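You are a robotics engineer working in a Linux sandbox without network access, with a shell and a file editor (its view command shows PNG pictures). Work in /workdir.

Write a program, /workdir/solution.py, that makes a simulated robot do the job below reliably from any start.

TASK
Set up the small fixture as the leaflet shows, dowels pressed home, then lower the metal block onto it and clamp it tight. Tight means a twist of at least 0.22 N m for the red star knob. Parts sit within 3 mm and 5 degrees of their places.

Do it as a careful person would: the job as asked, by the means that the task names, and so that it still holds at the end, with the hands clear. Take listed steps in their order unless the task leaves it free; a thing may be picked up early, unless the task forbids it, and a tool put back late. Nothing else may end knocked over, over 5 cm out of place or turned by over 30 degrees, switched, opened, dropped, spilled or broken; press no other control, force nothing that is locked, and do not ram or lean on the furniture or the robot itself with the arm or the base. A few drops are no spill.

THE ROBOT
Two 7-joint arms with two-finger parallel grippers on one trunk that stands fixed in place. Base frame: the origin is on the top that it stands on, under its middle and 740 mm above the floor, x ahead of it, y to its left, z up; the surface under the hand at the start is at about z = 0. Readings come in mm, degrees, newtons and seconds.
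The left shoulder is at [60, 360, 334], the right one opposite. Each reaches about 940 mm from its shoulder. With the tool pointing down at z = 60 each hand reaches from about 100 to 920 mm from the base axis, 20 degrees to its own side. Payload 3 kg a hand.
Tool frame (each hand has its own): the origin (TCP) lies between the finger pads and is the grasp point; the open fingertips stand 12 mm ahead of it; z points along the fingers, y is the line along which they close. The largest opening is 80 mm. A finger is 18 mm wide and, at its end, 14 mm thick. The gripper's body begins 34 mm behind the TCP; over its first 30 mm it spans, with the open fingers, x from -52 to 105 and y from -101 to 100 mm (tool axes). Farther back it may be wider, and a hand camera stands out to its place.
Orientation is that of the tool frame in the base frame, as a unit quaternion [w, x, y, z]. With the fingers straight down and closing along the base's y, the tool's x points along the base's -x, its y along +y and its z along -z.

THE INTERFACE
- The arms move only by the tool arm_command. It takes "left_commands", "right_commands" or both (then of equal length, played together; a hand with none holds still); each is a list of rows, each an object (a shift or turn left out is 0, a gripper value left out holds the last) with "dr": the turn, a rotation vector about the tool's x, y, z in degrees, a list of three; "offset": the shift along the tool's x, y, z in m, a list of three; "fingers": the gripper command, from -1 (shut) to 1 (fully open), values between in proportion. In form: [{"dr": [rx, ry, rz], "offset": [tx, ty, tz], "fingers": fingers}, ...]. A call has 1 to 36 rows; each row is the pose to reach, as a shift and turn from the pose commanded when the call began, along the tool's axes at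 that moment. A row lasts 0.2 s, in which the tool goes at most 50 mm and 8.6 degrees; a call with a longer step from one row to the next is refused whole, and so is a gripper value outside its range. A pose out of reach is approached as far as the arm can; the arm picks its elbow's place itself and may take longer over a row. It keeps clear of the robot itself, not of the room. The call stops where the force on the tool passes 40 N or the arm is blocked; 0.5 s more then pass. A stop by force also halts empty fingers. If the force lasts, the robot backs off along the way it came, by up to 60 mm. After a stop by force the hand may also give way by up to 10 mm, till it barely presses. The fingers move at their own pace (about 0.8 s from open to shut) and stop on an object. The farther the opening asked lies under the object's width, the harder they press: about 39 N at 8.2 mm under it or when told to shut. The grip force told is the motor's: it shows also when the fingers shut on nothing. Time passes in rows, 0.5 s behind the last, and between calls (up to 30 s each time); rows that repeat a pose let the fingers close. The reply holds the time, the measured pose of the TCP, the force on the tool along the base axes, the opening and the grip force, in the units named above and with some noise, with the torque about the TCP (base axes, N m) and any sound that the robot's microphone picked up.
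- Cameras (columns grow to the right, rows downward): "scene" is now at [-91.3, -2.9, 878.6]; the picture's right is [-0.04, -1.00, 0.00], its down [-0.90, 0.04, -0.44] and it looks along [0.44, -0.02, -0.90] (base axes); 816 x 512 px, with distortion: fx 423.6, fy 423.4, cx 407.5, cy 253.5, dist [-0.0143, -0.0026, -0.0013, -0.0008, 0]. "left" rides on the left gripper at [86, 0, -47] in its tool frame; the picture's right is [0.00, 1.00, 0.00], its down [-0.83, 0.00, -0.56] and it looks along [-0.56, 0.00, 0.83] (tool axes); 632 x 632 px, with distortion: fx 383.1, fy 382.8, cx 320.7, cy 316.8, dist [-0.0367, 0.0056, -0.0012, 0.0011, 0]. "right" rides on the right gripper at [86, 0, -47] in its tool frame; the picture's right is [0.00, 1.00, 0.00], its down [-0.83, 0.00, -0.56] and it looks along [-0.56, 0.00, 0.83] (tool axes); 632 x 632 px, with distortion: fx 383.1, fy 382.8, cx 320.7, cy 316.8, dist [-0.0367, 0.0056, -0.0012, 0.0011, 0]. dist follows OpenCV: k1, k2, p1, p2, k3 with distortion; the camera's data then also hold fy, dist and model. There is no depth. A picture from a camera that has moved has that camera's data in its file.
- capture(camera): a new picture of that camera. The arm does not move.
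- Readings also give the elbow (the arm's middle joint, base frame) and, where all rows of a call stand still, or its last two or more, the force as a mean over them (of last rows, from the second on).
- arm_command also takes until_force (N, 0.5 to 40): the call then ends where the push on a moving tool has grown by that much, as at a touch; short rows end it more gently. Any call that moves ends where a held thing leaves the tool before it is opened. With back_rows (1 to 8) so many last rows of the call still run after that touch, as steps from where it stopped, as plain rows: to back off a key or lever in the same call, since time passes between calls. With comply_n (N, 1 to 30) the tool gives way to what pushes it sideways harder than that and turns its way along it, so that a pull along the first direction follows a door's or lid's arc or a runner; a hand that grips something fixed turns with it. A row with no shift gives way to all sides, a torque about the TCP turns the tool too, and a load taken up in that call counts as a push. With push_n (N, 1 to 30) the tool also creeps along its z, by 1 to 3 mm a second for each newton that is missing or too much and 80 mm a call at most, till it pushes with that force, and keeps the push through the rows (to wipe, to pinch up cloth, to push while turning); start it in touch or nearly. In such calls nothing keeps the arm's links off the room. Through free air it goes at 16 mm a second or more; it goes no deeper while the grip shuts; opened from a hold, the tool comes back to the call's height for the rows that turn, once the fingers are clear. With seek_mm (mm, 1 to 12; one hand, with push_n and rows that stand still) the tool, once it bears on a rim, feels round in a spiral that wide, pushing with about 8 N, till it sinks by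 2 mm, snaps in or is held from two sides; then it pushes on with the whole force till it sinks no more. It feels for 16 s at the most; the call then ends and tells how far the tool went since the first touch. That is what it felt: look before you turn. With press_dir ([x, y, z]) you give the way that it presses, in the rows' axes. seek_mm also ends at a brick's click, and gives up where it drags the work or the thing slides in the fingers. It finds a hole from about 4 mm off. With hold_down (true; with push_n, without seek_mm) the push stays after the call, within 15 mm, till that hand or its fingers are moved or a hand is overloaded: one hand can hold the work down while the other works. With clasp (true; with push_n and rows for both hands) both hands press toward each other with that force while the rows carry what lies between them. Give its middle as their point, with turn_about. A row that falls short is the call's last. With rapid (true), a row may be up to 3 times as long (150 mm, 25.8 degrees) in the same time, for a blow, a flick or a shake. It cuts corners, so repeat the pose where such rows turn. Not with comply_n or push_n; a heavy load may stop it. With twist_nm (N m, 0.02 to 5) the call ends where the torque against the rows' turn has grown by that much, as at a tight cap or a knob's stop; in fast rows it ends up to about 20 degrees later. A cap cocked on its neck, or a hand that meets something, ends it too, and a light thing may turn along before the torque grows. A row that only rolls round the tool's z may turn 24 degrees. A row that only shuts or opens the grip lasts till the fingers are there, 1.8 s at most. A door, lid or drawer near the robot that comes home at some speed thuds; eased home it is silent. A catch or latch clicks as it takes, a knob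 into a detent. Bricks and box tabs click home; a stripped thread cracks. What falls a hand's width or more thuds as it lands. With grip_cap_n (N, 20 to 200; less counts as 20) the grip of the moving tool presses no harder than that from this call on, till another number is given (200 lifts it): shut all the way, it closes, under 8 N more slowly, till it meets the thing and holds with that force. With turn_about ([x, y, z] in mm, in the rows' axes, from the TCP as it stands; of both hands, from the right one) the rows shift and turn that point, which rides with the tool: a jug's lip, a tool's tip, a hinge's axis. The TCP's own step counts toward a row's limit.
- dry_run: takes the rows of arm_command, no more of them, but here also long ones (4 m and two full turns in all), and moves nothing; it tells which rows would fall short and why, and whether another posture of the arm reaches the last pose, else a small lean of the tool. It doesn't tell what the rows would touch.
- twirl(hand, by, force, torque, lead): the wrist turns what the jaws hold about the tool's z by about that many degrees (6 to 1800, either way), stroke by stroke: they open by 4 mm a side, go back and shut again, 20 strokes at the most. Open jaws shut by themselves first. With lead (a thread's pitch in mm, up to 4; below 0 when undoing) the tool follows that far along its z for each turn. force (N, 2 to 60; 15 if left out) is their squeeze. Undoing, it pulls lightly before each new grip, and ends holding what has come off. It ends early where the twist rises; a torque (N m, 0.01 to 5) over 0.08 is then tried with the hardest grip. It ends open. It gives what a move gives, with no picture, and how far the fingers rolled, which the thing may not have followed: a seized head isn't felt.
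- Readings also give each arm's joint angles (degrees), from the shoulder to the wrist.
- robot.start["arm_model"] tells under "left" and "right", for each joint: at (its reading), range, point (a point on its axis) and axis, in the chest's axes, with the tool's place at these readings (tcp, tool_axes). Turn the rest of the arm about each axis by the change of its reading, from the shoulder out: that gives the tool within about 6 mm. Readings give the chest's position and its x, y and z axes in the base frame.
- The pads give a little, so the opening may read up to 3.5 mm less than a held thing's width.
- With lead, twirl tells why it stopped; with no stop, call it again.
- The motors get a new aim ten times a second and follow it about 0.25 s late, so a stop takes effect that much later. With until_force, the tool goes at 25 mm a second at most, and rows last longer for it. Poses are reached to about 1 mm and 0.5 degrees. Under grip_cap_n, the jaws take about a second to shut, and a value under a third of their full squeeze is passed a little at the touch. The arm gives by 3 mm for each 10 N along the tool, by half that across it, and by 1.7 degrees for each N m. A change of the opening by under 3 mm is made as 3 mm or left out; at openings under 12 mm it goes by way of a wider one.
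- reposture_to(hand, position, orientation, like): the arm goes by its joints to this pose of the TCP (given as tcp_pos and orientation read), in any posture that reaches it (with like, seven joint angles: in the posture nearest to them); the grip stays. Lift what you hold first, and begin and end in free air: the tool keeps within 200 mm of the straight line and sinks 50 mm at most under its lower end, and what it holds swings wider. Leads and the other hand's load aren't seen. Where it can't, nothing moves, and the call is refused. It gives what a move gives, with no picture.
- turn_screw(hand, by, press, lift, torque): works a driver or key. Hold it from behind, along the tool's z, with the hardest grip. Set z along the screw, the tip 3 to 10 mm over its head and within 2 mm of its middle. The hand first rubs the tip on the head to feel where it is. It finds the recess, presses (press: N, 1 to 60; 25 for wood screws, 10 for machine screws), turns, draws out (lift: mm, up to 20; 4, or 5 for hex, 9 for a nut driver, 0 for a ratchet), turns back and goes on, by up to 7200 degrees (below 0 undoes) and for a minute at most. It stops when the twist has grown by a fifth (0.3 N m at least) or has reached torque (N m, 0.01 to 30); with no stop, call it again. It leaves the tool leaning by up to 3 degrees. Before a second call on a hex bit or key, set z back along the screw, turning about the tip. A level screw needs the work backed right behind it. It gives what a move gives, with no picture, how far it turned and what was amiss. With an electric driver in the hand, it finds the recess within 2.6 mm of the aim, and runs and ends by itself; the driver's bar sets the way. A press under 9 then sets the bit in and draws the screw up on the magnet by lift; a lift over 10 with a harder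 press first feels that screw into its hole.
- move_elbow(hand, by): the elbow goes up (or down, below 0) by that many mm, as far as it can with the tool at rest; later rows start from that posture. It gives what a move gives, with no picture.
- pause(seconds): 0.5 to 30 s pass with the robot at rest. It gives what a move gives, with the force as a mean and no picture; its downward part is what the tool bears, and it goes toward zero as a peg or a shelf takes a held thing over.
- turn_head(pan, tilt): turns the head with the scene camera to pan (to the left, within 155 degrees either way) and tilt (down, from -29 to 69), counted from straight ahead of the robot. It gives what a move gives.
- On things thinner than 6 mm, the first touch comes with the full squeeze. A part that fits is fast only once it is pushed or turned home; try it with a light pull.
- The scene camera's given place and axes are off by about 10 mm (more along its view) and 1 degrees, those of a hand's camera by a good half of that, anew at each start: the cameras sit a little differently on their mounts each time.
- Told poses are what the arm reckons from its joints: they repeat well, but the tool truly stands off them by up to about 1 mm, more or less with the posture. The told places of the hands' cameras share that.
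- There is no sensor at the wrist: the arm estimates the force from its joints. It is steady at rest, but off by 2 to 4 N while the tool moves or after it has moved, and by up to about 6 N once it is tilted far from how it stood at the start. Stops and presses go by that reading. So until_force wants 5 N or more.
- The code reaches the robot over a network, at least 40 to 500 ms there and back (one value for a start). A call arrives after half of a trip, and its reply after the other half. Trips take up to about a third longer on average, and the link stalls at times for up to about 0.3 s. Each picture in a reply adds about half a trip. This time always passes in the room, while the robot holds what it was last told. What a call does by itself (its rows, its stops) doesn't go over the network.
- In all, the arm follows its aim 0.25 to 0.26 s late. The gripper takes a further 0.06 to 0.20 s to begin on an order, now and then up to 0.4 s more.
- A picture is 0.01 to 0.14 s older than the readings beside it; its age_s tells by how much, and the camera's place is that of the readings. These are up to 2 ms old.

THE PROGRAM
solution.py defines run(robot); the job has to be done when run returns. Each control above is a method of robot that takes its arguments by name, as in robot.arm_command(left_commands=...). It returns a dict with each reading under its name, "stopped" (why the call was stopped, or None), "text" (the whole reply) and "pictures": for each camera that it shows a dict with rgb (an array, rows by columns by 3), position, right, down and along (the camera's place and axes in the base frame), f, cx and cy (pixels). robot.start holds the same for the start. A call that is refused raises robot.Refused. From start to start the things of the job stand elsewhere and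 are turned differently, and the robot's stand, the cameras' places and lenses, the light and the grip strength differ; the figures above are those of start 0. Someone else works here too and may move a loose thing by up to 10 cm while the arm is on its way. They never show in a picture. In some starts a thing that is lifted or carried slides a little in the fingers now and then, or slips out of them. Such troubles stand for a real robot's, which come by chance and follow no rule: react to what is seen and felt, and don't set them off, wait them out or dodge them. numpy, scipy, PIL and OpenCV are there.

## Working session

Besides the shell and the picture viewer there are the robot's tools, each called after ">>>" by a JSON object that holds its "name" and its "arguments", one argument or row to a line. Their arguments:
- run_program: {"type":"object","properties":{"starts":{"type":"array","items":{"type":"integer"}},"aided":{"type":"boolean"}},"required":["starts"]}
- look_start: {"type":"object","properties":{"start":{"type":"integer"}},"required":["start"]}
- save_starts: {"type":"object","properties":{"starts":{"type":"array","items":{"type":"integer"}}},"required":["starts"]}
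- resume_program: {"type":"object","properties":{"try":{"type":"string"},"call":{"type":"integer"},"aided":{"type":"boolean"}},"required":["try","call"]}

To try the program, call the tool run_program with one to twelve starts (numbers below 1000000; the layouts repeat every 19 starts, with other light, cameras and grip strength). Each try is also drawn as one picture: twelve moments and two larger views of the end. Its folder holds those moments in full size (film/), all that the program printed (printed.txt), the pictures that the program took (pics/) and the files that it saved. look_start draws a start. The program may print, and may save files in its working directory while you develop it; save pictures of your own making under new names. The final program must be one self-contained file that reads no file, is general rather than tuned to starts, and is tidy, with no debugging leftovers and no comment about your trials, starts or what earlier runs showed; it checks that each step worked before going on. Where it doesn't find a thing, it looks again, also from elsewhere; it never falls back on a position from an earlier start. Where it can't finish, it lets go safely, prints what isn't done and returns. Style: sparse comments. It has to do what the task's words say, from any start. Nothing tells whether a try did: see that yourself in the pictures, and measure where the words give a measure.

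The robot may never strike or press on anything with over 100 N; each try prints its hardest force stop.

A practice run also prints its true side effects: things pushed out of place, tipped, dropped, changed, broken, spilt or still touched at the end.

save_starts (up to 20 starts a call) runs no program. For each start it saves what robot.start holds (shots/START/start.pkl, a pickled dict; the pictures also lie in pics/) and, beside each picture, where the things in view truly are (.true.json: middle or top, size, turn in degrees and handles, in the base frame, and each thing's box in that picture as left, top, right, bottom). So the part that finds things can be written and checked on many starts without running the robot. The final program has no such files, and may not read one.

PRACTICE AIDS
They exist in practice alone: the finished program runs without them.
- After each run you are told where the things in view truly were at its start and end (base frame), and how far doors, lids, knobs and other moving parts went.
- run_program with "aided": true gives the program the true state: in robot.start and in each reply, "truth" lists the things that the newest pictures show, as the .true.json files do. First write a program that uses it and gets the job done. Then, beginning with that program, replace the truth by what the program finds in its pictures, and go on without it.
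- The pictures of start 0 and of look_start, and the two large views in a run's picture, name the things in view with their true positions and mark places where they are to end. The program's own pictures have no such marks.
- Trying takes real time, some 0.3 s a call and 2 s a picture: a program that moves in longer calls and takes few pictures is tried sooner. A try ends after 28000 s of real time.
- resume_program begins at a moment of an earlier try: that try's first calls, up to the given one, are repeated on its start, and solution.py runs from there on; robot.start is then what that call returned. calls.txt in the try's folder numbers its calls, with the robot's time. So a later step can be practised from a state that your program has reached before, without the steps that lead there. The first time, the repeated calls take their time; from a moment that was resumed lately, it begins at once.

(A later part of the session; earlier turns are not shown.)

```bash
cd /workdir && wc -l src/*.py && cat src/6_job.py
```

```text
   304 src/1_geometry.py
   140 src/2_camera.py
   282 src/3_search.py
   210 src/4_arm.py
   246 src/5_plan.py
   784 src/6_job.py
  1966 total
# ---------------------------------------------------------------- the job

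STEPS = {"plate": "laying the plate on its pins", "thin": "pressing the thin dowel home",
         "thick": "pressing the thick dowel home", "block": "lowering the block", "strap": "laying the strap on",
         "knob": "tightening the knob"}
# How far over its seat a part first meets the fixture, how far over it it may be let go, and the push to get it there.
ENTRIES = {"plate": (PIN_TOP - POST_TOP, 3, 10), "thin": (DOWEL_START, 4, 8), "thick": (DOWEL_START, 4, 8),
           "block": (14, 3, 13), "strap": (STUD_TOP - BLOCK_TOP, 3, 10), "knob": (STUD_TOP - STRAP_TOP, 12, 10)}
TWIST = 0.22
FIXTURE_VIEWS = ((0, 30, 280), (45, 15, 280), (-90, 0, 260), (-135, 15, 280), (-45, 10, 260), (-180, 30, 280))
SEARCH_SPOTS = ((330, -330), (330, 330), (200, 0), (520, -430), (520, 430), (450, 0), (250, -520), (250, 520))


class Workplace:
    """Knows where things are, and moves the arms among them."""

    def __init__(self, robot):
        self.robot = robot
        self.arms = [Arm(robot, side) for side in ("left", "right")]
        self.things = {}
        self.members = alone("fixture")
        self.scene_shift = np.zeros(3)
        self.overview, self.mat_end = None, 700
        self.fallen, self.lost_at = set(), {}

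    def known(self, arm, *without):
        """The poses of all things, the fixture's as this arm reckons it."""
        fixture = self.things.get("fixture") if arm.fixture is None else arm.fixture
        poses = {**self.things, **{name: fixture @ seat for name, seat in self.members.items() if fixture is not None}}
        return {name: T for name, T in poses.items() if name not in (*without, arm.held)}

    def room(self, arm, *without):
        other, = (other for other in self.arms if other is not arm)
        return Room(arm, self.known(arm, *without), placed(other.home, PALM), self.mat_end)

    def free_way(self, arm, goal):
        return next(filter(arm.can_follow, self.room(arm).routes(goal, arm.opening, arm.load())), None)

    def move(self, arm, goal):
        """Goes to a pose. An arm that is wound up so that it finds no way first takes a plain posture."""
        arm.raise_elbow()
        path = self.free_way(arm, goal)
        if path is None and any(map(arm.unwind, self.room(arm).escapes(arm.opening, arm.load()))):
            path = self.free_way(arm, goal)
        if path is None:
            raise Trouble(f"the {arm.side} arm finds no way")
        if not arm.follow(path, settle=2):
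            raise Trouble(f"the {arm.side} arm was stopped on its way: {arm.stopped}")

    def park(self, arm):
        if norm(arm.pose[:3, 3] - arm.home[:3, 3]) > 10:
            try:
                self.move(arm, arm.home)
            except Trouble:
                arm.follow([raised(arm.pose, max(0, 380 - arm.pose[2, 3]))], until_force=15)
                self.move(arm, arm.home)
            arm.raise_elbow()
            if np.abs(arm.off_plain(arm.home)).max() > 15:
                arm.unwind(arm.home)

    def make_way(self, arm):
        for other in self.arms:
            if other is not arm:
                self.park(other)

    def travel(self, arm, goal):
        self.make_way(arm)
        self.move(arm, goal)

    def go_to_best(self, poses, opening, least, arms=None, without=(), costs=0):
        """Takes the arm that suits best to the easiest of the poses."""
        options = []
        for arm in arms or self.arms:
            strain = self.room(arm, *without).strain(poses, opening, (0, 30), least) + costs
            options += [(cost, arm, T) for cost, T in zip(strain, poses) if np.isfinite(cost)]
        for _, arm, T in sorted(options, key=lambda option: option[0])[:40]:
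            self.make_way(arm)
            if not arm.can_follow(self.room(arm).route(arm.pose, T, opening)):
                self.park(arm)
                if not arm.can_follow(self.room(arm).route(arm.pose, T, opening)):
                    continue
            arm.set_opening(opening)
            self.travel(arm, T)
            return arm
        raise Trouble("no hand can get there")

    def look_at(self, target, marks=(), pitches=(30, 15, 45, 0), yaws=range(0, 360, 30), span=210, arms=None,
                without=()):
        """A hand's picture of a point, from a side where nothing hides the marks."""
        poses = [looking(target, yaw, pitch, span) for pitch in pitches for yaw in yaws]
        boxes = boxes_of(self.known(self.arms[0], *without))
        marks = np.vstack([target, *marks])
        costs = [20 * hidden((T @ CAMERA)[:3, 3], marks, boxes, 2).mean() + k // len(yaws) / 2
                 for k, T in enumerate(poses)]
        arm = self.go_to_best(poses, 80, 15, arms, costs=np.array(costs))
        return arm, arm.view()

    def notice(self, view, again):
        """Searches a view for the loose things: where they were, if `again`, and everywhere if they have gone."""
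        finder = Finder(view)
        if "fixture" in self.things:
            finder.explain(boxes_of({name: self.things["fixture"] @ seat for name, seat in self.members.items()}))
        loose = [name for name in FACES if name not in self.things or again and name not in self.members]
        loose = [name for name in loose if name == "fixture" or name not in self.members]
        for name in [name for name in loose if name in self.things]:
            T = finder.find(name, around(self.things[name], 22))
            if T is not None:
                loose.remove(name)
                finder.explain(boxes_of({name: T}))
        if not again:
            finder.explain(boxes_of(self.things))
        missed = []
        for name in loose:
            gone = name not in self.things or name in self.fallen or finder.is_bare(self.things[name][:3, 3])
            T = finder.find(name) if gone else None
            if T is None:
                missed.append(name)
            else:
                self.things[name] = T
                finder.explain(boxes_of({name: T}))
        return missed

    def scene(self):
        view = View(self.robot.capture(camera="scene")["pictures"]["scene"])
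        view.pose = shifted(view.pose, self.scene_shift)
        return view

    def survey(self):
        for arm in self.arms:
            self.park(arm)
        view = self.scene()
        missed, self.mat_end = self.notice(view, True), Finder(view).mat_end()
        self.overview = view, dict(self.things), [B for arm in self.arms for B in arm.body()]
        return missed

    def look_over(self, spot):
        """Looks down on the mat around a spot with a hand's camera, for the things that are missing."""
        with contextlib.suppress(Trouble):
            self.notice(self.look_at((*spot, 0), span=380)[1], False)

    def shows_near(self, name, spot):
        self.things.pop(name, None)
        self.look_over(spot)
        return name in self.things

    def search(self, name):
        if not any(self.shows_near(name, spot) for spot in SEARCH_SPOTS):
            raise Trouble(f"the {name} is nowhere to be seen")

    def calibrate(self, arm):
        """Finds the fixture as this arm reckons it, and how the arm's camera sits."""
        views, guess = [], self.things["fixture"]
        boxes = boxes_of(self.known(arm, "fixture"))
        for yaw, pitch, span in FIXTURE_VIEWS:
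            try:
                _, view = self.look_at(apply(guess, (31, 0, 10)), (), (pitch,), [heading(guess) + yaw * arm.outward],
                                       span, [arm], ["fixture"])
            except Trouble:
                continue
            for depth in (0, 12, -12, 24, -24):
                view.pose = view.told @ pose((0, 0, depth))
                T = Finder(view).find("fixture", around(guess @ pose((31, 0, 0)), 60))
                if T is not None:
                    T, fits = fit([view], alone("fixture"), T, [20, 20, 20, 1, 1, 3], boxes, (14, 8, 5, 3, 2))
                    if fits > 0.7:
                        views.append((view, T))
                        break
            if len(views) == 4:
                break
        if len(views) < 3:
            raise Trouble("the fixture is not seen well")
        fixture, mount, misfit = calibrate(views, lying("fixture", *views[0][1][:2, 3], heading(views[0][1])), boxes)
        if misfit > 0.6:
            raise Trouble("the pictures of the fixture disagree")
        arm.fixture, arm.mount = fixture, mount
        shift = np.r_[fixture[:2, 3] - guess[:2, 3], 0]
        self.scene_shift += shift
        self.things = {**{name: shifted(T, shift) for name, T in self.things.items()}, "fixture": fixture}

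    def refresh(self, arm, view, *without):
        """Corrects the poses of the loose things that a hand's picture shows."""
        for name, T in self.known(arm, *self.members, *without).items():
            if norm(T[:3, 3] - view.eye) < (600 if name == "leaflet" else 380):
                T, fits = refit(view, name, T, boxes_of(self.known(arm, name)), 7)
                if fits > 0.65:
                    self.things[name] = T

    def inspect(self, name):
        """Finds a part with a hand's camera, with the way round that it lies."""
        self.survey()
        widest = THIN_GIRTH
        for attempt in range(5):
            if name not in self.things:
                self.search(name)
            T = self.things[name]
            marks = apply(T, corners(SHAPES[name].half))
            if name == "block":
                yaws = [heading(T) + side + turn for side in (0, 180) for turn in (0, 20, -20, 35, -35)]
                arm, view = self.look_at(T[:3, 3], marks, (0, -12, 8, -24), yaws, 230, without=[name])
            else:
                arm, view = self.look_at(T[:3, 3], marks, without=[name])
            finder = Finder(view)
            finder.explain(boxes_of({member: arm.fixture @ seat for member, seat in self.members.items()}))
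            found = finder.find(name, around(T, 25))
            if found is None:
                finder.explain(boxes_of(self.known(arm, name, *self.members)))
                found = finder.find(name, around(T, 130))
                if found is not None and norm((found - T)[:3, 3]) > 25:
                    self.things[name] = found
                    continue
            if found is None:
                if name in self.survey() or attempt:
                    self.search(name)
                continue
            if name == "thin" and finder.girth(found) > widest:
                widest = finder.girth(found)
                self.swap_dowels(found)
                continue
            self.things[name] = {"block": finder.facing_front, "knob": finder.on_lobe}.get(name, np.array)(found)
            self.refresh(arm, view, name)
            return
        raise Trouble(f"the {name} is not seen well")

    def swap_dowels(self, T):
        """Notes that the dowel at T, which passed for the thin one, is the thick one."""
        poses = {"thick": T, "thin": self.things.get("thick")}
        del self.things["thin"]
        self.things.update({name: lying(name, *P[:2, 3], heading(P)) for name, P in poses.items() if P is not None})

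    def hunt(self, name, spot, seeds):
        """Looks at a spot from three sides for a part in any attitude. Gives a pose and the share that fits."""
        half, views = SHAPES[name].half, []
        self.things[name] = pose(spot + (0, 0, half.max() - 10)) @ FACE_FRAMES["+" + "xyz"[half.argmax()]]
        close = [((0, 15, -12, 30), range(yaw - 40, yaw + 41, 20), 200 + 1.3 * half.max()) for yaw in (0, 120, 240)]
        distant = [((0, -12, -24), (yaw, yaw + 20), 340) for yaw in range(0, 360, 60)]
        for side in close + distant:
            with contextlib.suppress(Trouble):
                arm, view = self.look_at(spot + (0, 0, 8), (), *side, without=[name])
                view.pose = shifted(view.pose, (self.things["fixture"] - arm.fixture)[:3, 3])
                views.append(view)
            if len(views) == 3:
                break
        del self.things[name]
        things = {**self.things, **{member: self.things["fixture"] @ seat for member, seat in self.members.items()}}
        seeds = [T for T in seeds if norm(T[:2, 3] - spot[:2]) < 60]
        return Hunt(views, name, spot, things).find(seeds) if len(views) > 1 else (None, 0)

    def likely_spots(self, name):
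        """Where a fallen part may be: where it shows on the mat, where the scene has changed, and on the fixture."""
        before, stood, arms = self.overview
        last = self.things.get(name)
        if name not in self.survey():
            yield self.things[name][:3, 3]
        after, stand, arms_now = self.overview
        known = [B for other, T in (*stood.items(), *stand.items()) if other != "fixture" for B in boxes_of({other: T})]
        fixture, size = self.things["fixture"], 2.7 * np.sqrt(np.sort(SHAPES[name].half)[1:].prod())
        if last is not None and (last[2, 3] > 45 or name not in self.lost_at):
            yield last[:3, 3]
        if name in self.lost_at and self.shows_near(name, self.lost_at[name]):
            yield self.things[name][:3, 3]
        found = changes(before, after, known + arms + arms_now, boxes_of(self.known(self.arms[0], name)))
        found = sorted(found, key=lambda pair: abs(np.log(pair[1] / size)) + norm(pair[0] - fixture[:3, 3]) / 300)
        yield from (spot for spot, _ in found[:3])
        if last is not None:
            yield last[:3, 3]
        yield from apply(fixture, [(65, 35, 10), (65, -35, 10), (130, 0, 10), (0, 0, 10)])
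        with contextlib.suppress(Trouble):
            self.search(name)
            yield self.things[name][:3, 3]

    def locate(self, name):
        """Finds a fallen part. A dowel mirrors the mat, so a weak match counts if the next spot has none better."""
        seeds = [self.things["fixture"] @ raised(SEATS[name], 3)] + ([self.things[name]] if name in self.things else [])
        overview, tried, found = self.overview, [], []
        for spot in self.likely_spots(name):
            if all(norm(spot - other) > 15 for other in tried):
                tried.append(spot)
                found.append(self.hunt(name, spot, seeds))
                T, share = max(found, key=lambda pair: pair[1])
                if share > (0.38 if len(found) == 2 and name in DOWELS else 0.5):
                    self.things[name] = T
                    self.lost_at.pop(name, None)
                    self.overview = self.overview[0], dict(self.things), self.overview[2]
                    return T
        self.overview = overview
        raise Trouble(f"the {name} is nowhere to be seen")


class Job(Workplace):
    """Handles the parts."""

    def fittings(self, name):
        """The ways to hold a part so that it can be fitted: cost, arm, grasp, width and seat."""
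< truncated lines 302-490 >
...t)]
            for _, room, P in sorted(options, key=lambda option: option[0])[:8]:
                arm = room.arm
                self.make_way(arm)
                if arm.can_follow(self.room(arm).route(arm.pose, raised(P, 25), 0), [P, shifted(P, way)]):
                    self.tow(arm, name, P, way)
                    return True
        return False

    def tow(self, arm, name, start, way):
        arm.set_opening(0)
        arm.tried.append(start)
        self.travel(arm, raised(start, 25))
        if not arm.follow([raised(start, -4)], 2, until_force=6):
            pressed = raised(arm.pose, -2)
            arm.follow([pressed] * 3 + [shifted(pressed, way)], 5, until_force=20)
            self.things[name] = shifted(self.things[name], way)
        arm.follow([raised(arm.pose, 40)], 8)

    def uncover(self, name):
        """Takes the plate off again for as long as it takes to fetch a dowel from under it."""
        self.unseat("plate")
        with contextlib.suppress(Trouble):
            for arm in self.arms:
                self.park(arm)
            if self.carry_off("plate", self.shifts("plate", self.fittings("plate"))):
                self.survey()
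                self.persist(lambda: self.set_right(name), lambda: self.recover(name), 4)
        self.recover("plate")
        self.persist(lambda: self.mount("plate"), lambda: self.recover("plate"), 10)

    def pick(self, arm, name, T, grasp, width):
        """Goes down over a part, looking again on the way, and lifts it."""
        others, model = boxes_of(self.known(arm, name)), whole(name) if name in self.fallen else name
        arm.set_opening(width + JAW_SLACK)
        arm.tried.append(T @ grasp)
        self.travel(arm, raised(T @ grasp, 50))
        if not self.room(arm, name).arm_is_clear(arm.joint_points() - 50 * Z, 57):
            raise Trouble(f"the {arm.side} forearm has no room")
        seen, fits = refit(arm.view(), model, T, others)
        if fits < 0.25:
            raise Trouble(f"the {name} is no longer where it was")
        if fits > 0.45:
            T = seen
        if not all(arm.follow([raised(T @ grasp, z)], step, until_force=10) for z, step in ((22, 10), (5, 4), (0, 3))):
            raise Trouble(f"the fingers met something beside the {name}")
        view = arm.view()
        if len(visible_edges(view, alone(model), T, others)) > 20 and refit(view, model, T, others, 1.5)[1] < 0.15:
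            raise Trouble(f"the {name} is not between the fingers")
        arm.set_opening(0)
        hold, sizes = squared(name, grasp), 2 * SHAPES[name].half
        if arm.opening < min(width, sizes @ np.abs(hold[:3, 1])) - 12 or np.abs(arm.opening + 1 - sizes).min() > 3:
            if name == "thin" and abs(arm.opening + 1 - WIDTHS["thick"]) < 1.5:
                self.swap_dowels(T)
            arm.set_opening(width + JAW_SLACK)
            raise Trouble(f"the {name} was not gripped well")
        arm.held, arm.grip, arm.gripped = name, self.between_pads(inv(arm.pose) @ T, inv(hold)), arm.opening
        if not arm.follow([raised(arm.pose, 25)], 8, settle=2):
            raise Trouble(f"the {name} was not lifted")

    @staticmethod
    def between_pads(grip, planned):
        """A part's pose in the hand, as the closing jaws leave it."""
        off = untwist(grip @ inv(planned))
        return twist(off * (1, 0, 1, 0, 1, 0)) @ planned

    def put_down(self, arm, goal, over=25):
        """Sets the held part down on the table, in the attitude that it was to have with the tool at the goal."""
        name, place = arm.held, goal @ arm.grip
        self.travel(arm, raised(goal, over))
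        if name in self.fallen and self.find_grip(arm, arm.view()):
            corrected = place @ inv(arm.grip)
            if hand_fits(corrected, arm.opening, []):
                goal = corrected
        arm.follow([raised(goal, 12), raised(goal, -3)], 2, until_force=8)
        if not arm.holds():
            raise Trouble(f"the {name} slipped out")
        self.things[name] = arm.pose @ arm.grip
        self.let_go(arm)

    def put_back(self, arm):
        """Returns the held part to where it lay. One that is not seen in the fingers may hang down, and goes high."""
        over = 25 if self.find_grip(arm, arm.view()) else STUD_TOP + 2 * SHAPES[arm.held].half.max()
        goal = self.things[arm.held] @ inv(arm.grip)
        arm.follow([raised(arm.pose, max(30, goal[2, 3] + over - arm.pose[2, 3]))], 8)
        if not arm.holds():
            raise Trouble(f"the {arm.held} slipped out")
        self.put_down(arm, goal, over)

    def let_go(self, arm):
        arm.set_opening(arm.opening + 10)
        arm.held = None
        arm.follow([raised(arm.pose, 45)], 8)

    def find_grip(self, arm, view):
        """Measures how the part sits in the fingers. Tells whether it was seen."""
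        name = arm.held
        spread = [1, 1, 1, 0.3, 2, 0.3] if name in ROUND else [4, 1.5, 4, 0.5, 5, 0.5]
        members, part, fits = alone(whole(name) if name in self.fallen else name), None, 0
        for slide in (0, -3, 3, -7, 7):
            for side, tilt in itertools.product((0, -2.5, 2.5), (0, -5, 5, -10, 10, -16, 16)) if fits < 0.8 else ():
                start = arm.pose @ pose(CAMERA[:3, 1] * slide + (0, side, 0), pitch=tilt) @ arm.grip
                T, share = fit([view], members, start, spread, (), (9, 6, 3, 2, 1.5), arm.pose)
                if share - abs(tilt) / 300 > fits + 0.02:
                    part, fits = T, share - abs(tilt) / 300
        if fits > 0.35:
            arm.grip = inv(arm.pose) @ part
        return fits > 0.35

    def watch(self, arm):
        """Measures, in one picture, how the part sits in the fingers and where the fixture is."""
        view = arm.view()
        if not (arm.holds() and self.find_grip(arm, view)):
            raise Trouble(f"the {arm.held} does not sit in the fingers")
        return self.fixture_in(arm, view, placed(arm.pose, arm.load()))

    def fixture_in(self, arm, view, boxes):
        boxes = boxes + boxes_of(self.known(arm, *self.members))
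        fixture, fits = fit([view], self.members, arm.fixture, [2, 2, 1, 0.15, 0.15, 0.5], boxes)
        return fixture if fits > 0.5 else arm.fixture

    def lower(self, arm, seat):
        """Lowers the held part to its seat. Where it bears on a rim, it looks again, and then feels for the way in."""
        name = arm.held
        entry, slack, force = ENTRIES[name]
        self.travel(arm, raised(arm.fixture @ seat, entry + 25) @ inv(arm.grip))
        for feels in (0, 2, 2):
            goal = self.watch(arm) @ seat @ inv(arm.grip)
            if all(arm.follow([raised(goal, entry + height)], 5, settle=2, until_force=12) for height in (12, 6, 3)):
                for feel in range(feels + 1):
                    if feel:
                        arm.command([{}] * 3, push_n=8, seek_mm=4, press_dir=(-arm.pose[2, :3]).tolist())
                        goal[:2, 3] = arm.pose[:2, 3]
                    arm.follow([raised(goal, -2 * (name not in DOWELS))], 1.5, until_force=force)
                    short = arm.pose[2, 3] - goal[2, 3]
                    if arm.holds() and short < slack:
                        return raised(seat, short if name in ROUND else 0)
            if not arm.holds():
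                raise Trouble(f"the {name} slipped out")
            arm.follow([raised(arm.pose, goal[2, 3] + entry + 25 - arm.pose[2, 3])], 5, settle=2)
        raise Trouble(f"the {name} does not go home")

    def measure(self, arm, name, seat):
        """How far a part is off a seat, along the fixture's axes, by the hand's picture. None if it is not there."""
        view = arm.view()
        fixture = self.fixture_in(arm, view, boxes_of({name: arm.fixture @ seat}))
        others = boxes_of(self.known(arm, name))
        T, fits = max((fit([view], alone(name), fixture @ raised(seat, lift), [2, 2, 4, 1, 1, 1], others)
                       for lift in (0, -3, 3)), key=lambda found: round(found[1], 1))
        T = inv(fixture) @ T
        return T[:3, 3] - seat[:3, 3] if fits > 0.4 and angle_between(T[:3, 2], seat[:3, 2]) < 4 else None

    def confirm(self, arm, name, seat, slack=3):
        for again in (False, True):
            if again:
                arm, _ = self.look_at(apply(arm.fixture, seat[:3, 3]), pitches=(15, 0, 30), without=[name])
            off = self.measure(arm, name, seat)
            if off is not None and norm(off[:2]) < 2.5 and abs(off[2]) < slack:
                return
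        raise Trouble(f"the {name} is not at its place")

    def go_over(self, point, opening, name):
        """Sets a hand upright 25 mm over a point of the fixture. Gives the arm and the tool's pose at that point."""
        poses = [tool(apply(self.things["fixture"], point + (0, 0, 25)), yaw) for yaw in range(0, 360, 30)]
        arm = self.go_to_best(poses, opening, 10, without=[name])
        return arm, tool(apply(arm.fixture, point), heading(arm.pose))

    def press(self, name):
        """Presses a dowel home with the shut fingertips, giving way to what pushes them sideways."""
        arm, goal = self.go_over(SEATS[name][:3, 3] + (0, 0, 14 + tip_depth(0)), 0, name)
        arm.follow([raised(goal, 13)], 4, settle=3)
        rest = arm.force
        arm.follow([raised(goal, 5)], 1.5, settle=3)
        for _ in range(16):
            push, short = arm.force - rest, arm.pose[2, 3] - goal[2, 3]
            if arm.stopped or short < -3 or short < 1.5 and push[2] > 24:
                break
            arm.follow([shifted(arm.pose, (*0.13 * push[:2], -6 if push[2] > 34 else -1.2))], 3, settle=3)
        short = arm.pose[2, 3] - goal[2, 3]
        arm.follow([raised(arm.pose, 40)], 8)
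        if short < -3:
            self.unseat(name)
            raise Trouble(f"the {name} is not in its hole")
        if short > 1.5:
            raise Trouble(f"the {name} is not pressed home")

    def tighten(self):
        """Runs the knob down the stud until it takes the twist. The fingertips stay well over the strap."""
        arm, over = self.go_over(SEATS["knob"][:3, 3] + (0, 0, 15), 58, "knob")
        goal = raised(over, -7)
        if self.measure(arm, "knob", raised(SEATS["knob"], 5)) is None or not arm.follow([goal], 4, until_force=12):
            self.unseat("knob")
            raise Trouble("the knob is not on the stud")
        for _ in range(10):
            self.centre(arm, goal)
            arm.read(self.robot.twirl(hand=arm.side, by=720, force=20, torque=TWIST, lead=1.25))
            # The reading is rough, so the twist has to pass its mark amply, and twice.
            if arm.stopped and all(self.turn_on(arm, goal, share * TWIST) > 1.6 * TWIST for share in (2, 3)):
                arm.follow([raised(arm.pose, 45)], 8)
                return self.confirm(arm, "knob", SEATS["knob"])
        raise Trouble("the knob does not get tight")

    @staticmethod
    def centre(arm, goal):
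        """Opens the jaws, winds the wrist back and sets the jaws evenly round the knob."""
        arm.set_opening(58)
        arm.follow(arm.chain.sweep(arm.pose, goal, arm.joints[6], 1))
        arm.follow([goal])

    def turn_on(self, arm, goal, limit):
        """Turns the knob in small steps till the twist is at the limit or the pads pass a lobe. Gives its peak."""
        self.centre(arm, goal)
        arm.read(self.robot.pause(seconds=1))
        rest, twists, peak = arm.moment[2], [0, 0], 0
        arm.set_opening(0)
        while len(twists) < 30 and peak < limit and not arm.stopped:
            arm.command([{"dr": [0, 0, 2]}] * 4)
            twists.append(arm.moment[2] - rest)
            peak = max(peak, np.median(twists[-3:]))
        self.centre(arm, goal)
        return peak

    def mount(self, name):
        if name in self.fallen:
            self.set_right(name)
        if name not in self.members:
            arm, seat = self.bring(name)
            seat = self.lower(arm, seat)
            self.let_go(arm)
            self.confirm(arm, name, seat, 7 if name in ROUND else 3)
            self.members[name] = SEATS[name]
            del self.things[name]
        if name in DOWELS:
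            self.press(name)
        elif name == "knob":
            self.tighten()

    def recover(self, name):
        """Frees the hands after a step that went wrong. The part may then lie anyhow."""
        if name not in self.members:
            self.fallen.add(name)
        for arm in self.arms:
            arm.read(self.robot.pause(seconds=0.5))
            if arm.held and not arm.holds():
                self.lost_at[arm.held], arm.held = arm.pose[:2, 3], None
            if arm.held:
                self.put_back(arm)
            elif arm.pose[2, 3] < 250:
                arm.follow([raised(arm.pose, 60)], 8)

    def prepare(self):
        """Finds the things with the head's camera; then the fixture, and what was hidden, with the hands'."""
        for arm in self.arms:
            arm.follow([raised(arm.pose, arm.home[2, 3] - arm.pose[2, 3])])
        self.survey()
        for pan, tilt in ((0, 62), (0, 52), (12, 66), (-12, 66)):
            if not {"fixture", "leaflet"} <= self.things.keys():
                self.robot.turn_head(pan=pan, tilt=tilt)
                self.survey()
        if "fixture" not in self.things:
            raise Trouble("the fixture is nowhere to be seen")
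        for arm in self.arms:
            self.calibrate(arm)
        for spot in SEARCH_SPOTS:
            if FACES.keys() - self.things.keys():
                self.look_over(spot)

    def persist(self, step, remedy, tries):
        """Repeats a step until it works, with a remedy after each failure."""
        for attempt in range(tries):
            try:
                if attempt:
                    remedy()
                return step()
            except (Trouble, self.robot.Refused) as trouble:
                print("Trouble:", trouble)
        raise Trouble("giving up")

    def stand_down(self):
        """Sets down what a hand still holds, and takes both hands clear."""
        for arm in self.arms:
            if arm.holds():
                with contextlib.suppress(Trouble, self.robot.Refused):
                    self.put_back(arm)
            with contextlib.suppress(Trouble, self.robot.Refused):
                if arm.held:
                    arm.follow([raised(arm.pose, 10 - arm.pose[2, 3])], 4, until_force=8)
                    self.let_go(arm)
                self.park(arm)

    def work(self):
        to_do = list(STEPS)
        with contextlib.suppress(Trouble):
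            self.persist(self.prepare, self.things.clear, 3)
            for name in STEPS:
                self.persist(lambda: self.mount(name), lambda: self.recover(name), 10)
                to_do.remove(name)
        self.stand_down()
        print("Not done: " + ", ".join(STEPS[name] for name in to_do) if to_do else "Done: the block is clamped.")


def run(robot):
    Job(robot).work()
```

```bash
cd /workdir && sed -n 298,495p src/6_job.py
```

```text
                strain = room.strain([arm.fixture @ seat @ grasp for seat in seats(name)], width + 8, (0, 30, 60, 90))
                found += [(cost + strain[k], arm, grasp, width, seats(name)[k])
                          for k in strain.argsort()[:3] if np.isfinite(strain[k])]
        return found

    def picks(self, name, poses, ways):
        """Pairs poses of a part with ways to hold it, cheapest first."""
        found = []
        for arm in self.arms:
            pairs = [(way, T) for way in ways if way[1] is arm for T in poses]
            for width in {way[3] for way, _ in pairs}:
                some = [(way, T) for way, T in pairs if way[3] == width]
                strain = self.room(arm, name).strain([T @ way[2] for way, T in some], width + JAW_SLACK,
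                                                     swing=ways[0][4] is None)
                found += [(way[0] + cost, T, *way[1:]) for (way, T), cost in zip(some, strain) if np.isfinite(cost)]
        return sorted(found, key=lambda pick: pick[0])

    def way_to(self, arm, T, width):
        self.make_way(arm)
        arm.raise_elbow()
        return self.room(arm).route(arm.pose, raised(T, 50), width + JAW_SLACK) + [T]

    def holds(self, name, T, ways, tries=12):
        """The picks of a part at T that the robot says it can go for, cheapest first."""
        asked = dict.fromkeys(self.arms, 0)
        for pick in self.picks(name, alike(name, T), ways):
            _, place, arm, grasp, width, _ = pick
            asked[arm] += 1
            if asked[arm] <= tries and arm.can_follow(self.way_to(arm, place @ grasp, width)):
                yield pick

    def can_carry(self, arm, name, grasp, width, T, goal, over, rise=np.inf, plain=False):
        """Whether the arm can go for the part and take it from T to the goal, rising no more than `rise`."""
        hold = squared(name, grasp)
        start, end = raised(T @ grasp, 25), raised(goal @ hold, over)
        on = self.room(arm, name).route(start, end, width, placed(inv(hold), SHAPES[name].boxes)) + [goal @ hold]
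        return (max(P[2, 3] for P in on) < max(start[2, 3], end[2, 3]) + rise
                and (not plain or arm.chain.solve(on)[1].min() > 2)
                and arm.can_follow(self.way_to(arm, T @ grasp, width), on))

    def bring(self, name):
        """Picks a part up, first moving it to where it can be taken the right way if need be. Gives arm and seat."""
        ways = self.fittings(name)
        for _ in range(4):
            self.inspect(name)
            for _, T, arm, grasp, width, seat in self.holds(name, self.things[name], ways):
                if self.can_carry(arm, name, grasp, width, T, arm.fixture @ seat, ENTRIES[name][0] + 25, plain=True):
                    self.pick(arm, name, T, grasp, width)
                    return arm, seat
            for arm in self.arms:
                self.park(arm)
            if not (self.carry_off(name, self.shifts(name, ways)) or self.drag(name)):
                break
        raise Trouble(f"the {name} cannot be taken the right way")

    def rough_ways(self, name):
        """The ways to hold a part just to move it. Those that would swing it against something cost more."""
        T, ways = self.things[name], []
        points = near(self.room(self.arms[0], name).goods, T[:3, 3], 90)
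        for grasp, width, cost in rough_grasps(name) if lies_level(name, T) else list(any_grasps(name, T, []))[::15]:
            jams = distance(points, boxes_of({name: T @ grasp @ inv(squared(name, grasp))})) < 0
            ways += [(cost + 4 * jams, arm, grasp, width, None) for arm in self.arms]
        return ways

    def free_spots(self, name, start):
        """Open places on the mat, the best first."""
        points = self.room(self.arms[0], name).points[:, :2]
        radius, rated = norm(SHAPES[name].half), []
        for spot in itertools.product(range(160, 540, 40), range(-440, 441, 40)):
            clear = norm(points - spot, axis=1).min() - radius
            if clear > 20:
                rated.append((norm(start - spot) / 100 + 6 * max(0, 1 - clear / 100), spot))
        return [spot for _, spot in sorted(rated)]

    def carry_off(self, name, moves):
        """Makes the first of the moves that the arm can make, if possible one that stays low. Tells whether it did."""
        low, any_height = itertools.tee(itertools.islice(moves, 60))
        for some, rise in ((itertools.islice(low, 30), 45), (any_height, np.inf)):
            for arm, grasp, width, T, goal in some:
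                if self.can_carry(arm, name, grasp, width, T, goal, 25, rise):
                    self.pick(arm, name, T, grasp, width)
                    self.put_down(arm, goal @ squared(name, grasp))
                    return True
        return False

    def shifts(self, name, ways):
        """Moves that set a part down where it can be taken in one of the ways; the awkward ones come last."""
        holds = list(itertools.islice(self.holds(name, self.things[name], self.rough_ways(name), 40), 5))
        start, ways, awkward = on_table(name, self.things[name]), sorted(ways, key=lambda way: way[0])[:10], []
        for spot in self.free_spots(name, start[:2, 3])[:40:2] if holds else ():
            onward = self.picks(name, [moved(start, spot, turn) for turn in range(0, 360, 30)], ways)
            for (cost, place, *_), (_, T, arm, grasp, width, _) in itertools.product(onward[:3], holds):
                way = 0, arm, squared(name, grasp), width, None
                for strain, goal, *_ in self.picks(name, alike(name, place), [way])[:1]:
                    if cost + strain < ways[0][0] + 5.5:
                        yield arm, grasp, width, T, goal
                    else:
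                        awkward.append((cost + strain, (arm, grasp, width, T, goal)))
        yield from (move for _, move in sorted(awkward, key=lambda pair: pair[0]))

    def turns(self, name):
        """Moves that set a fallen part down on the open mat, as near to its right attitude as one grasp allows."""
        T = self.things[name]
        spots, onward = self.free_spots(name, T[:2, 3])[:50:5], {}
        for grasp, width, rest in turnings(name, T, near(self.room(self.arms[0], name).points, T[:3, 3], 150)):
            side = tuple(rest[2, :3].round())
            for _, place, arm, *_ in self.holds(name, T, [(0, arm, grasp, width, None) for arm in self.arms]):
                if side not in onward:
                    onward[side] = self.further_turns(name, rest)
                goals = [moved(rest, spot, turn) for spot in spots for turn in range(0, 360, 30)]
                found = self.picks(name, goals, [(0, arm, grasp, width, None)])
                next_picks = self.picks(name, [pick[1] for pick in found], onward[side])
                later = {id(goal): cost for cost, goal, *_ in next_picks[::-1]}
                found.sort(key=lambda pick: pick[0] + later.get(id(pick[1]), 20) + norm((pick[1] - T)[:3, 3]) / 100)
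                for _, goal, *_ in found[:4]:
                    yield arm, grasp, width, place, goal

    def further_turns(self, name, T):
        """The ways to hold a part that stands at T with which it can be turned nearer to its right attitude."""
        left = turns_left(name, T[2, :3])
        return [(0, arm, grasp, width, None) for grasp, width, rest in (turnings(name, T, []) if left else ())
                if turns_left(name, rest[2, :3]) < left for arm in self.arms][:8]

    def is_seated(self, name, T):
        off = inv(self.things["fixture"] @ SEATS[name]) @ T
        upright = abs(off[2, 2]) if QUARTER_TURNS[name][2] == QUARTER_TURNS[name][3] else off[2, 2]
        return (norm(off[:2, 3]) < 2.5 and -3 < off[2, 3] < (13 if name in ROUND else 2)
                and upright > np.cos(np.radians(5)) and (name in ROUND or angle_between(off[:3, 0], X) < 4))

    def unseat(self, name):
        self.things[name] = self.things["fixture"] @ self.members.pop(name)

    def set_right(self, name):
        """Turns a fallen part until it lies on the mat as it should, unless it has fallen into its place."""
        for _ in range(6):
            T = self.locate(name)
            if self.is_seated(name, T):
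                self.members[name] = SEATS[name]
                del self.things[name]
            if name in self.members or lies_right(name, T):
                return self.fallen.remove(name)
            helpful, any_turn = itertools.tee(self.turns(name))
            left = max(1, turns_left(name, T[2, :3]))
            helpful = itertools.takewhile(lambda move: turns_left(name, move[4][2, :3]) < left, helpful)
            shifts = self.shifts(name, self.fittings(name)) if lies_level(name, T) else ()
            if not (any(self.carry_off(name, moves) for moves in (helpful, shifts, any_turn)) or self.drag(name)):
                break
        on_base = norm((T - self.things["fixture"])[:3, 3]) < 125 and T[2, 3] < POST_TOP
        if not (on_base and name in DOWELS and "plate" in self.members):
            raise Trouble(f"the {name} cannot be set right")
        self.uncover(name)

    def tows(self, name):
        """Straight tows that take a part through free space to where a hand can grip it, the easiest first."""
        T, room, rough, found = self.things[name], self.room(self.arms[0], name), self.rough_ways(name), []

        def contacts(way):
            return (np.abs(apply(inv(shifted(T, way + 4 * Z)), room.points)) < SHAPES[name].half + 2).all(1).sum()

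        for bearing in heading(T) + np.arange(0, 360, 30):
            for length in range(10, 260, 10):
                way = pose(yaw=bearing)[:3, 0] * length
                if contacts(way) > contacts(0 * way):
                    break
                if length % 30 == 10:
                    picks = self.picks(name, alike(name, shifted(T, way)), rough)
                    found += [(length / 60 + pick[0], way) for pick in picks[:1]]
        for _, way in sorted(found, key=lambda tow: tow[0])[:20]:
            if norm(way) > 20 and any(self.holds(name, shifted(T, way), rough, 2)):
                yield way

    def drag(self, name):
        """Tows a part that no hand can grip toward the open, under the shut fingertips. Tells whether it could try."""
        T, poses = self.things[name], np.array(presses(name, self.things[name]))
        rooms = [self.room(arm, name) for arm in self.arms]
        fitting = [(room, poses[np.isfinite(room.strain(poses, 0, swing=True))]) for room in rooms]
        fitting = [(room, some) for room, some in fitting if len(some)]
        for way in self.tows(name) if fitting else ():
            options = []
            for room, some in fitting:
                strain = np.max([room.strain([shifted(P, way * t) for P in some], 0, swing=True)
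                                 for t in np.linspace(0, 1, 6)], 0)
                offsets = (some - T)[:, :3, 3]
                costs = strain - offsets @ way / norm(way) / 20 + np.abs((offsets * some[:, :3, 1]).sum(1)) / 8
                options += [(cost, room, P) for cost, P in zip(costs, some) if np.isfinite(cost)]
            for _, room, P in sorted(options, key=lambda option: option[0])[:8]:
                arm = room.arm
                self.make_way(arm)
                if arm.can_follow(self.room(arm).route(arm.pose, raised(P, 25), 0), [P, shifted(P, way)]):
                    self.tow(arm, name, P, way)
                    return True
        return False

    def tow(self, arm, name, start, way):
        arm.set_opening(0)
        arm.tried.append(start)
        self.travel(arm, raised(start, 25))
        if not arm.follow([raised(start, -4)], 2, until_force=6):
```

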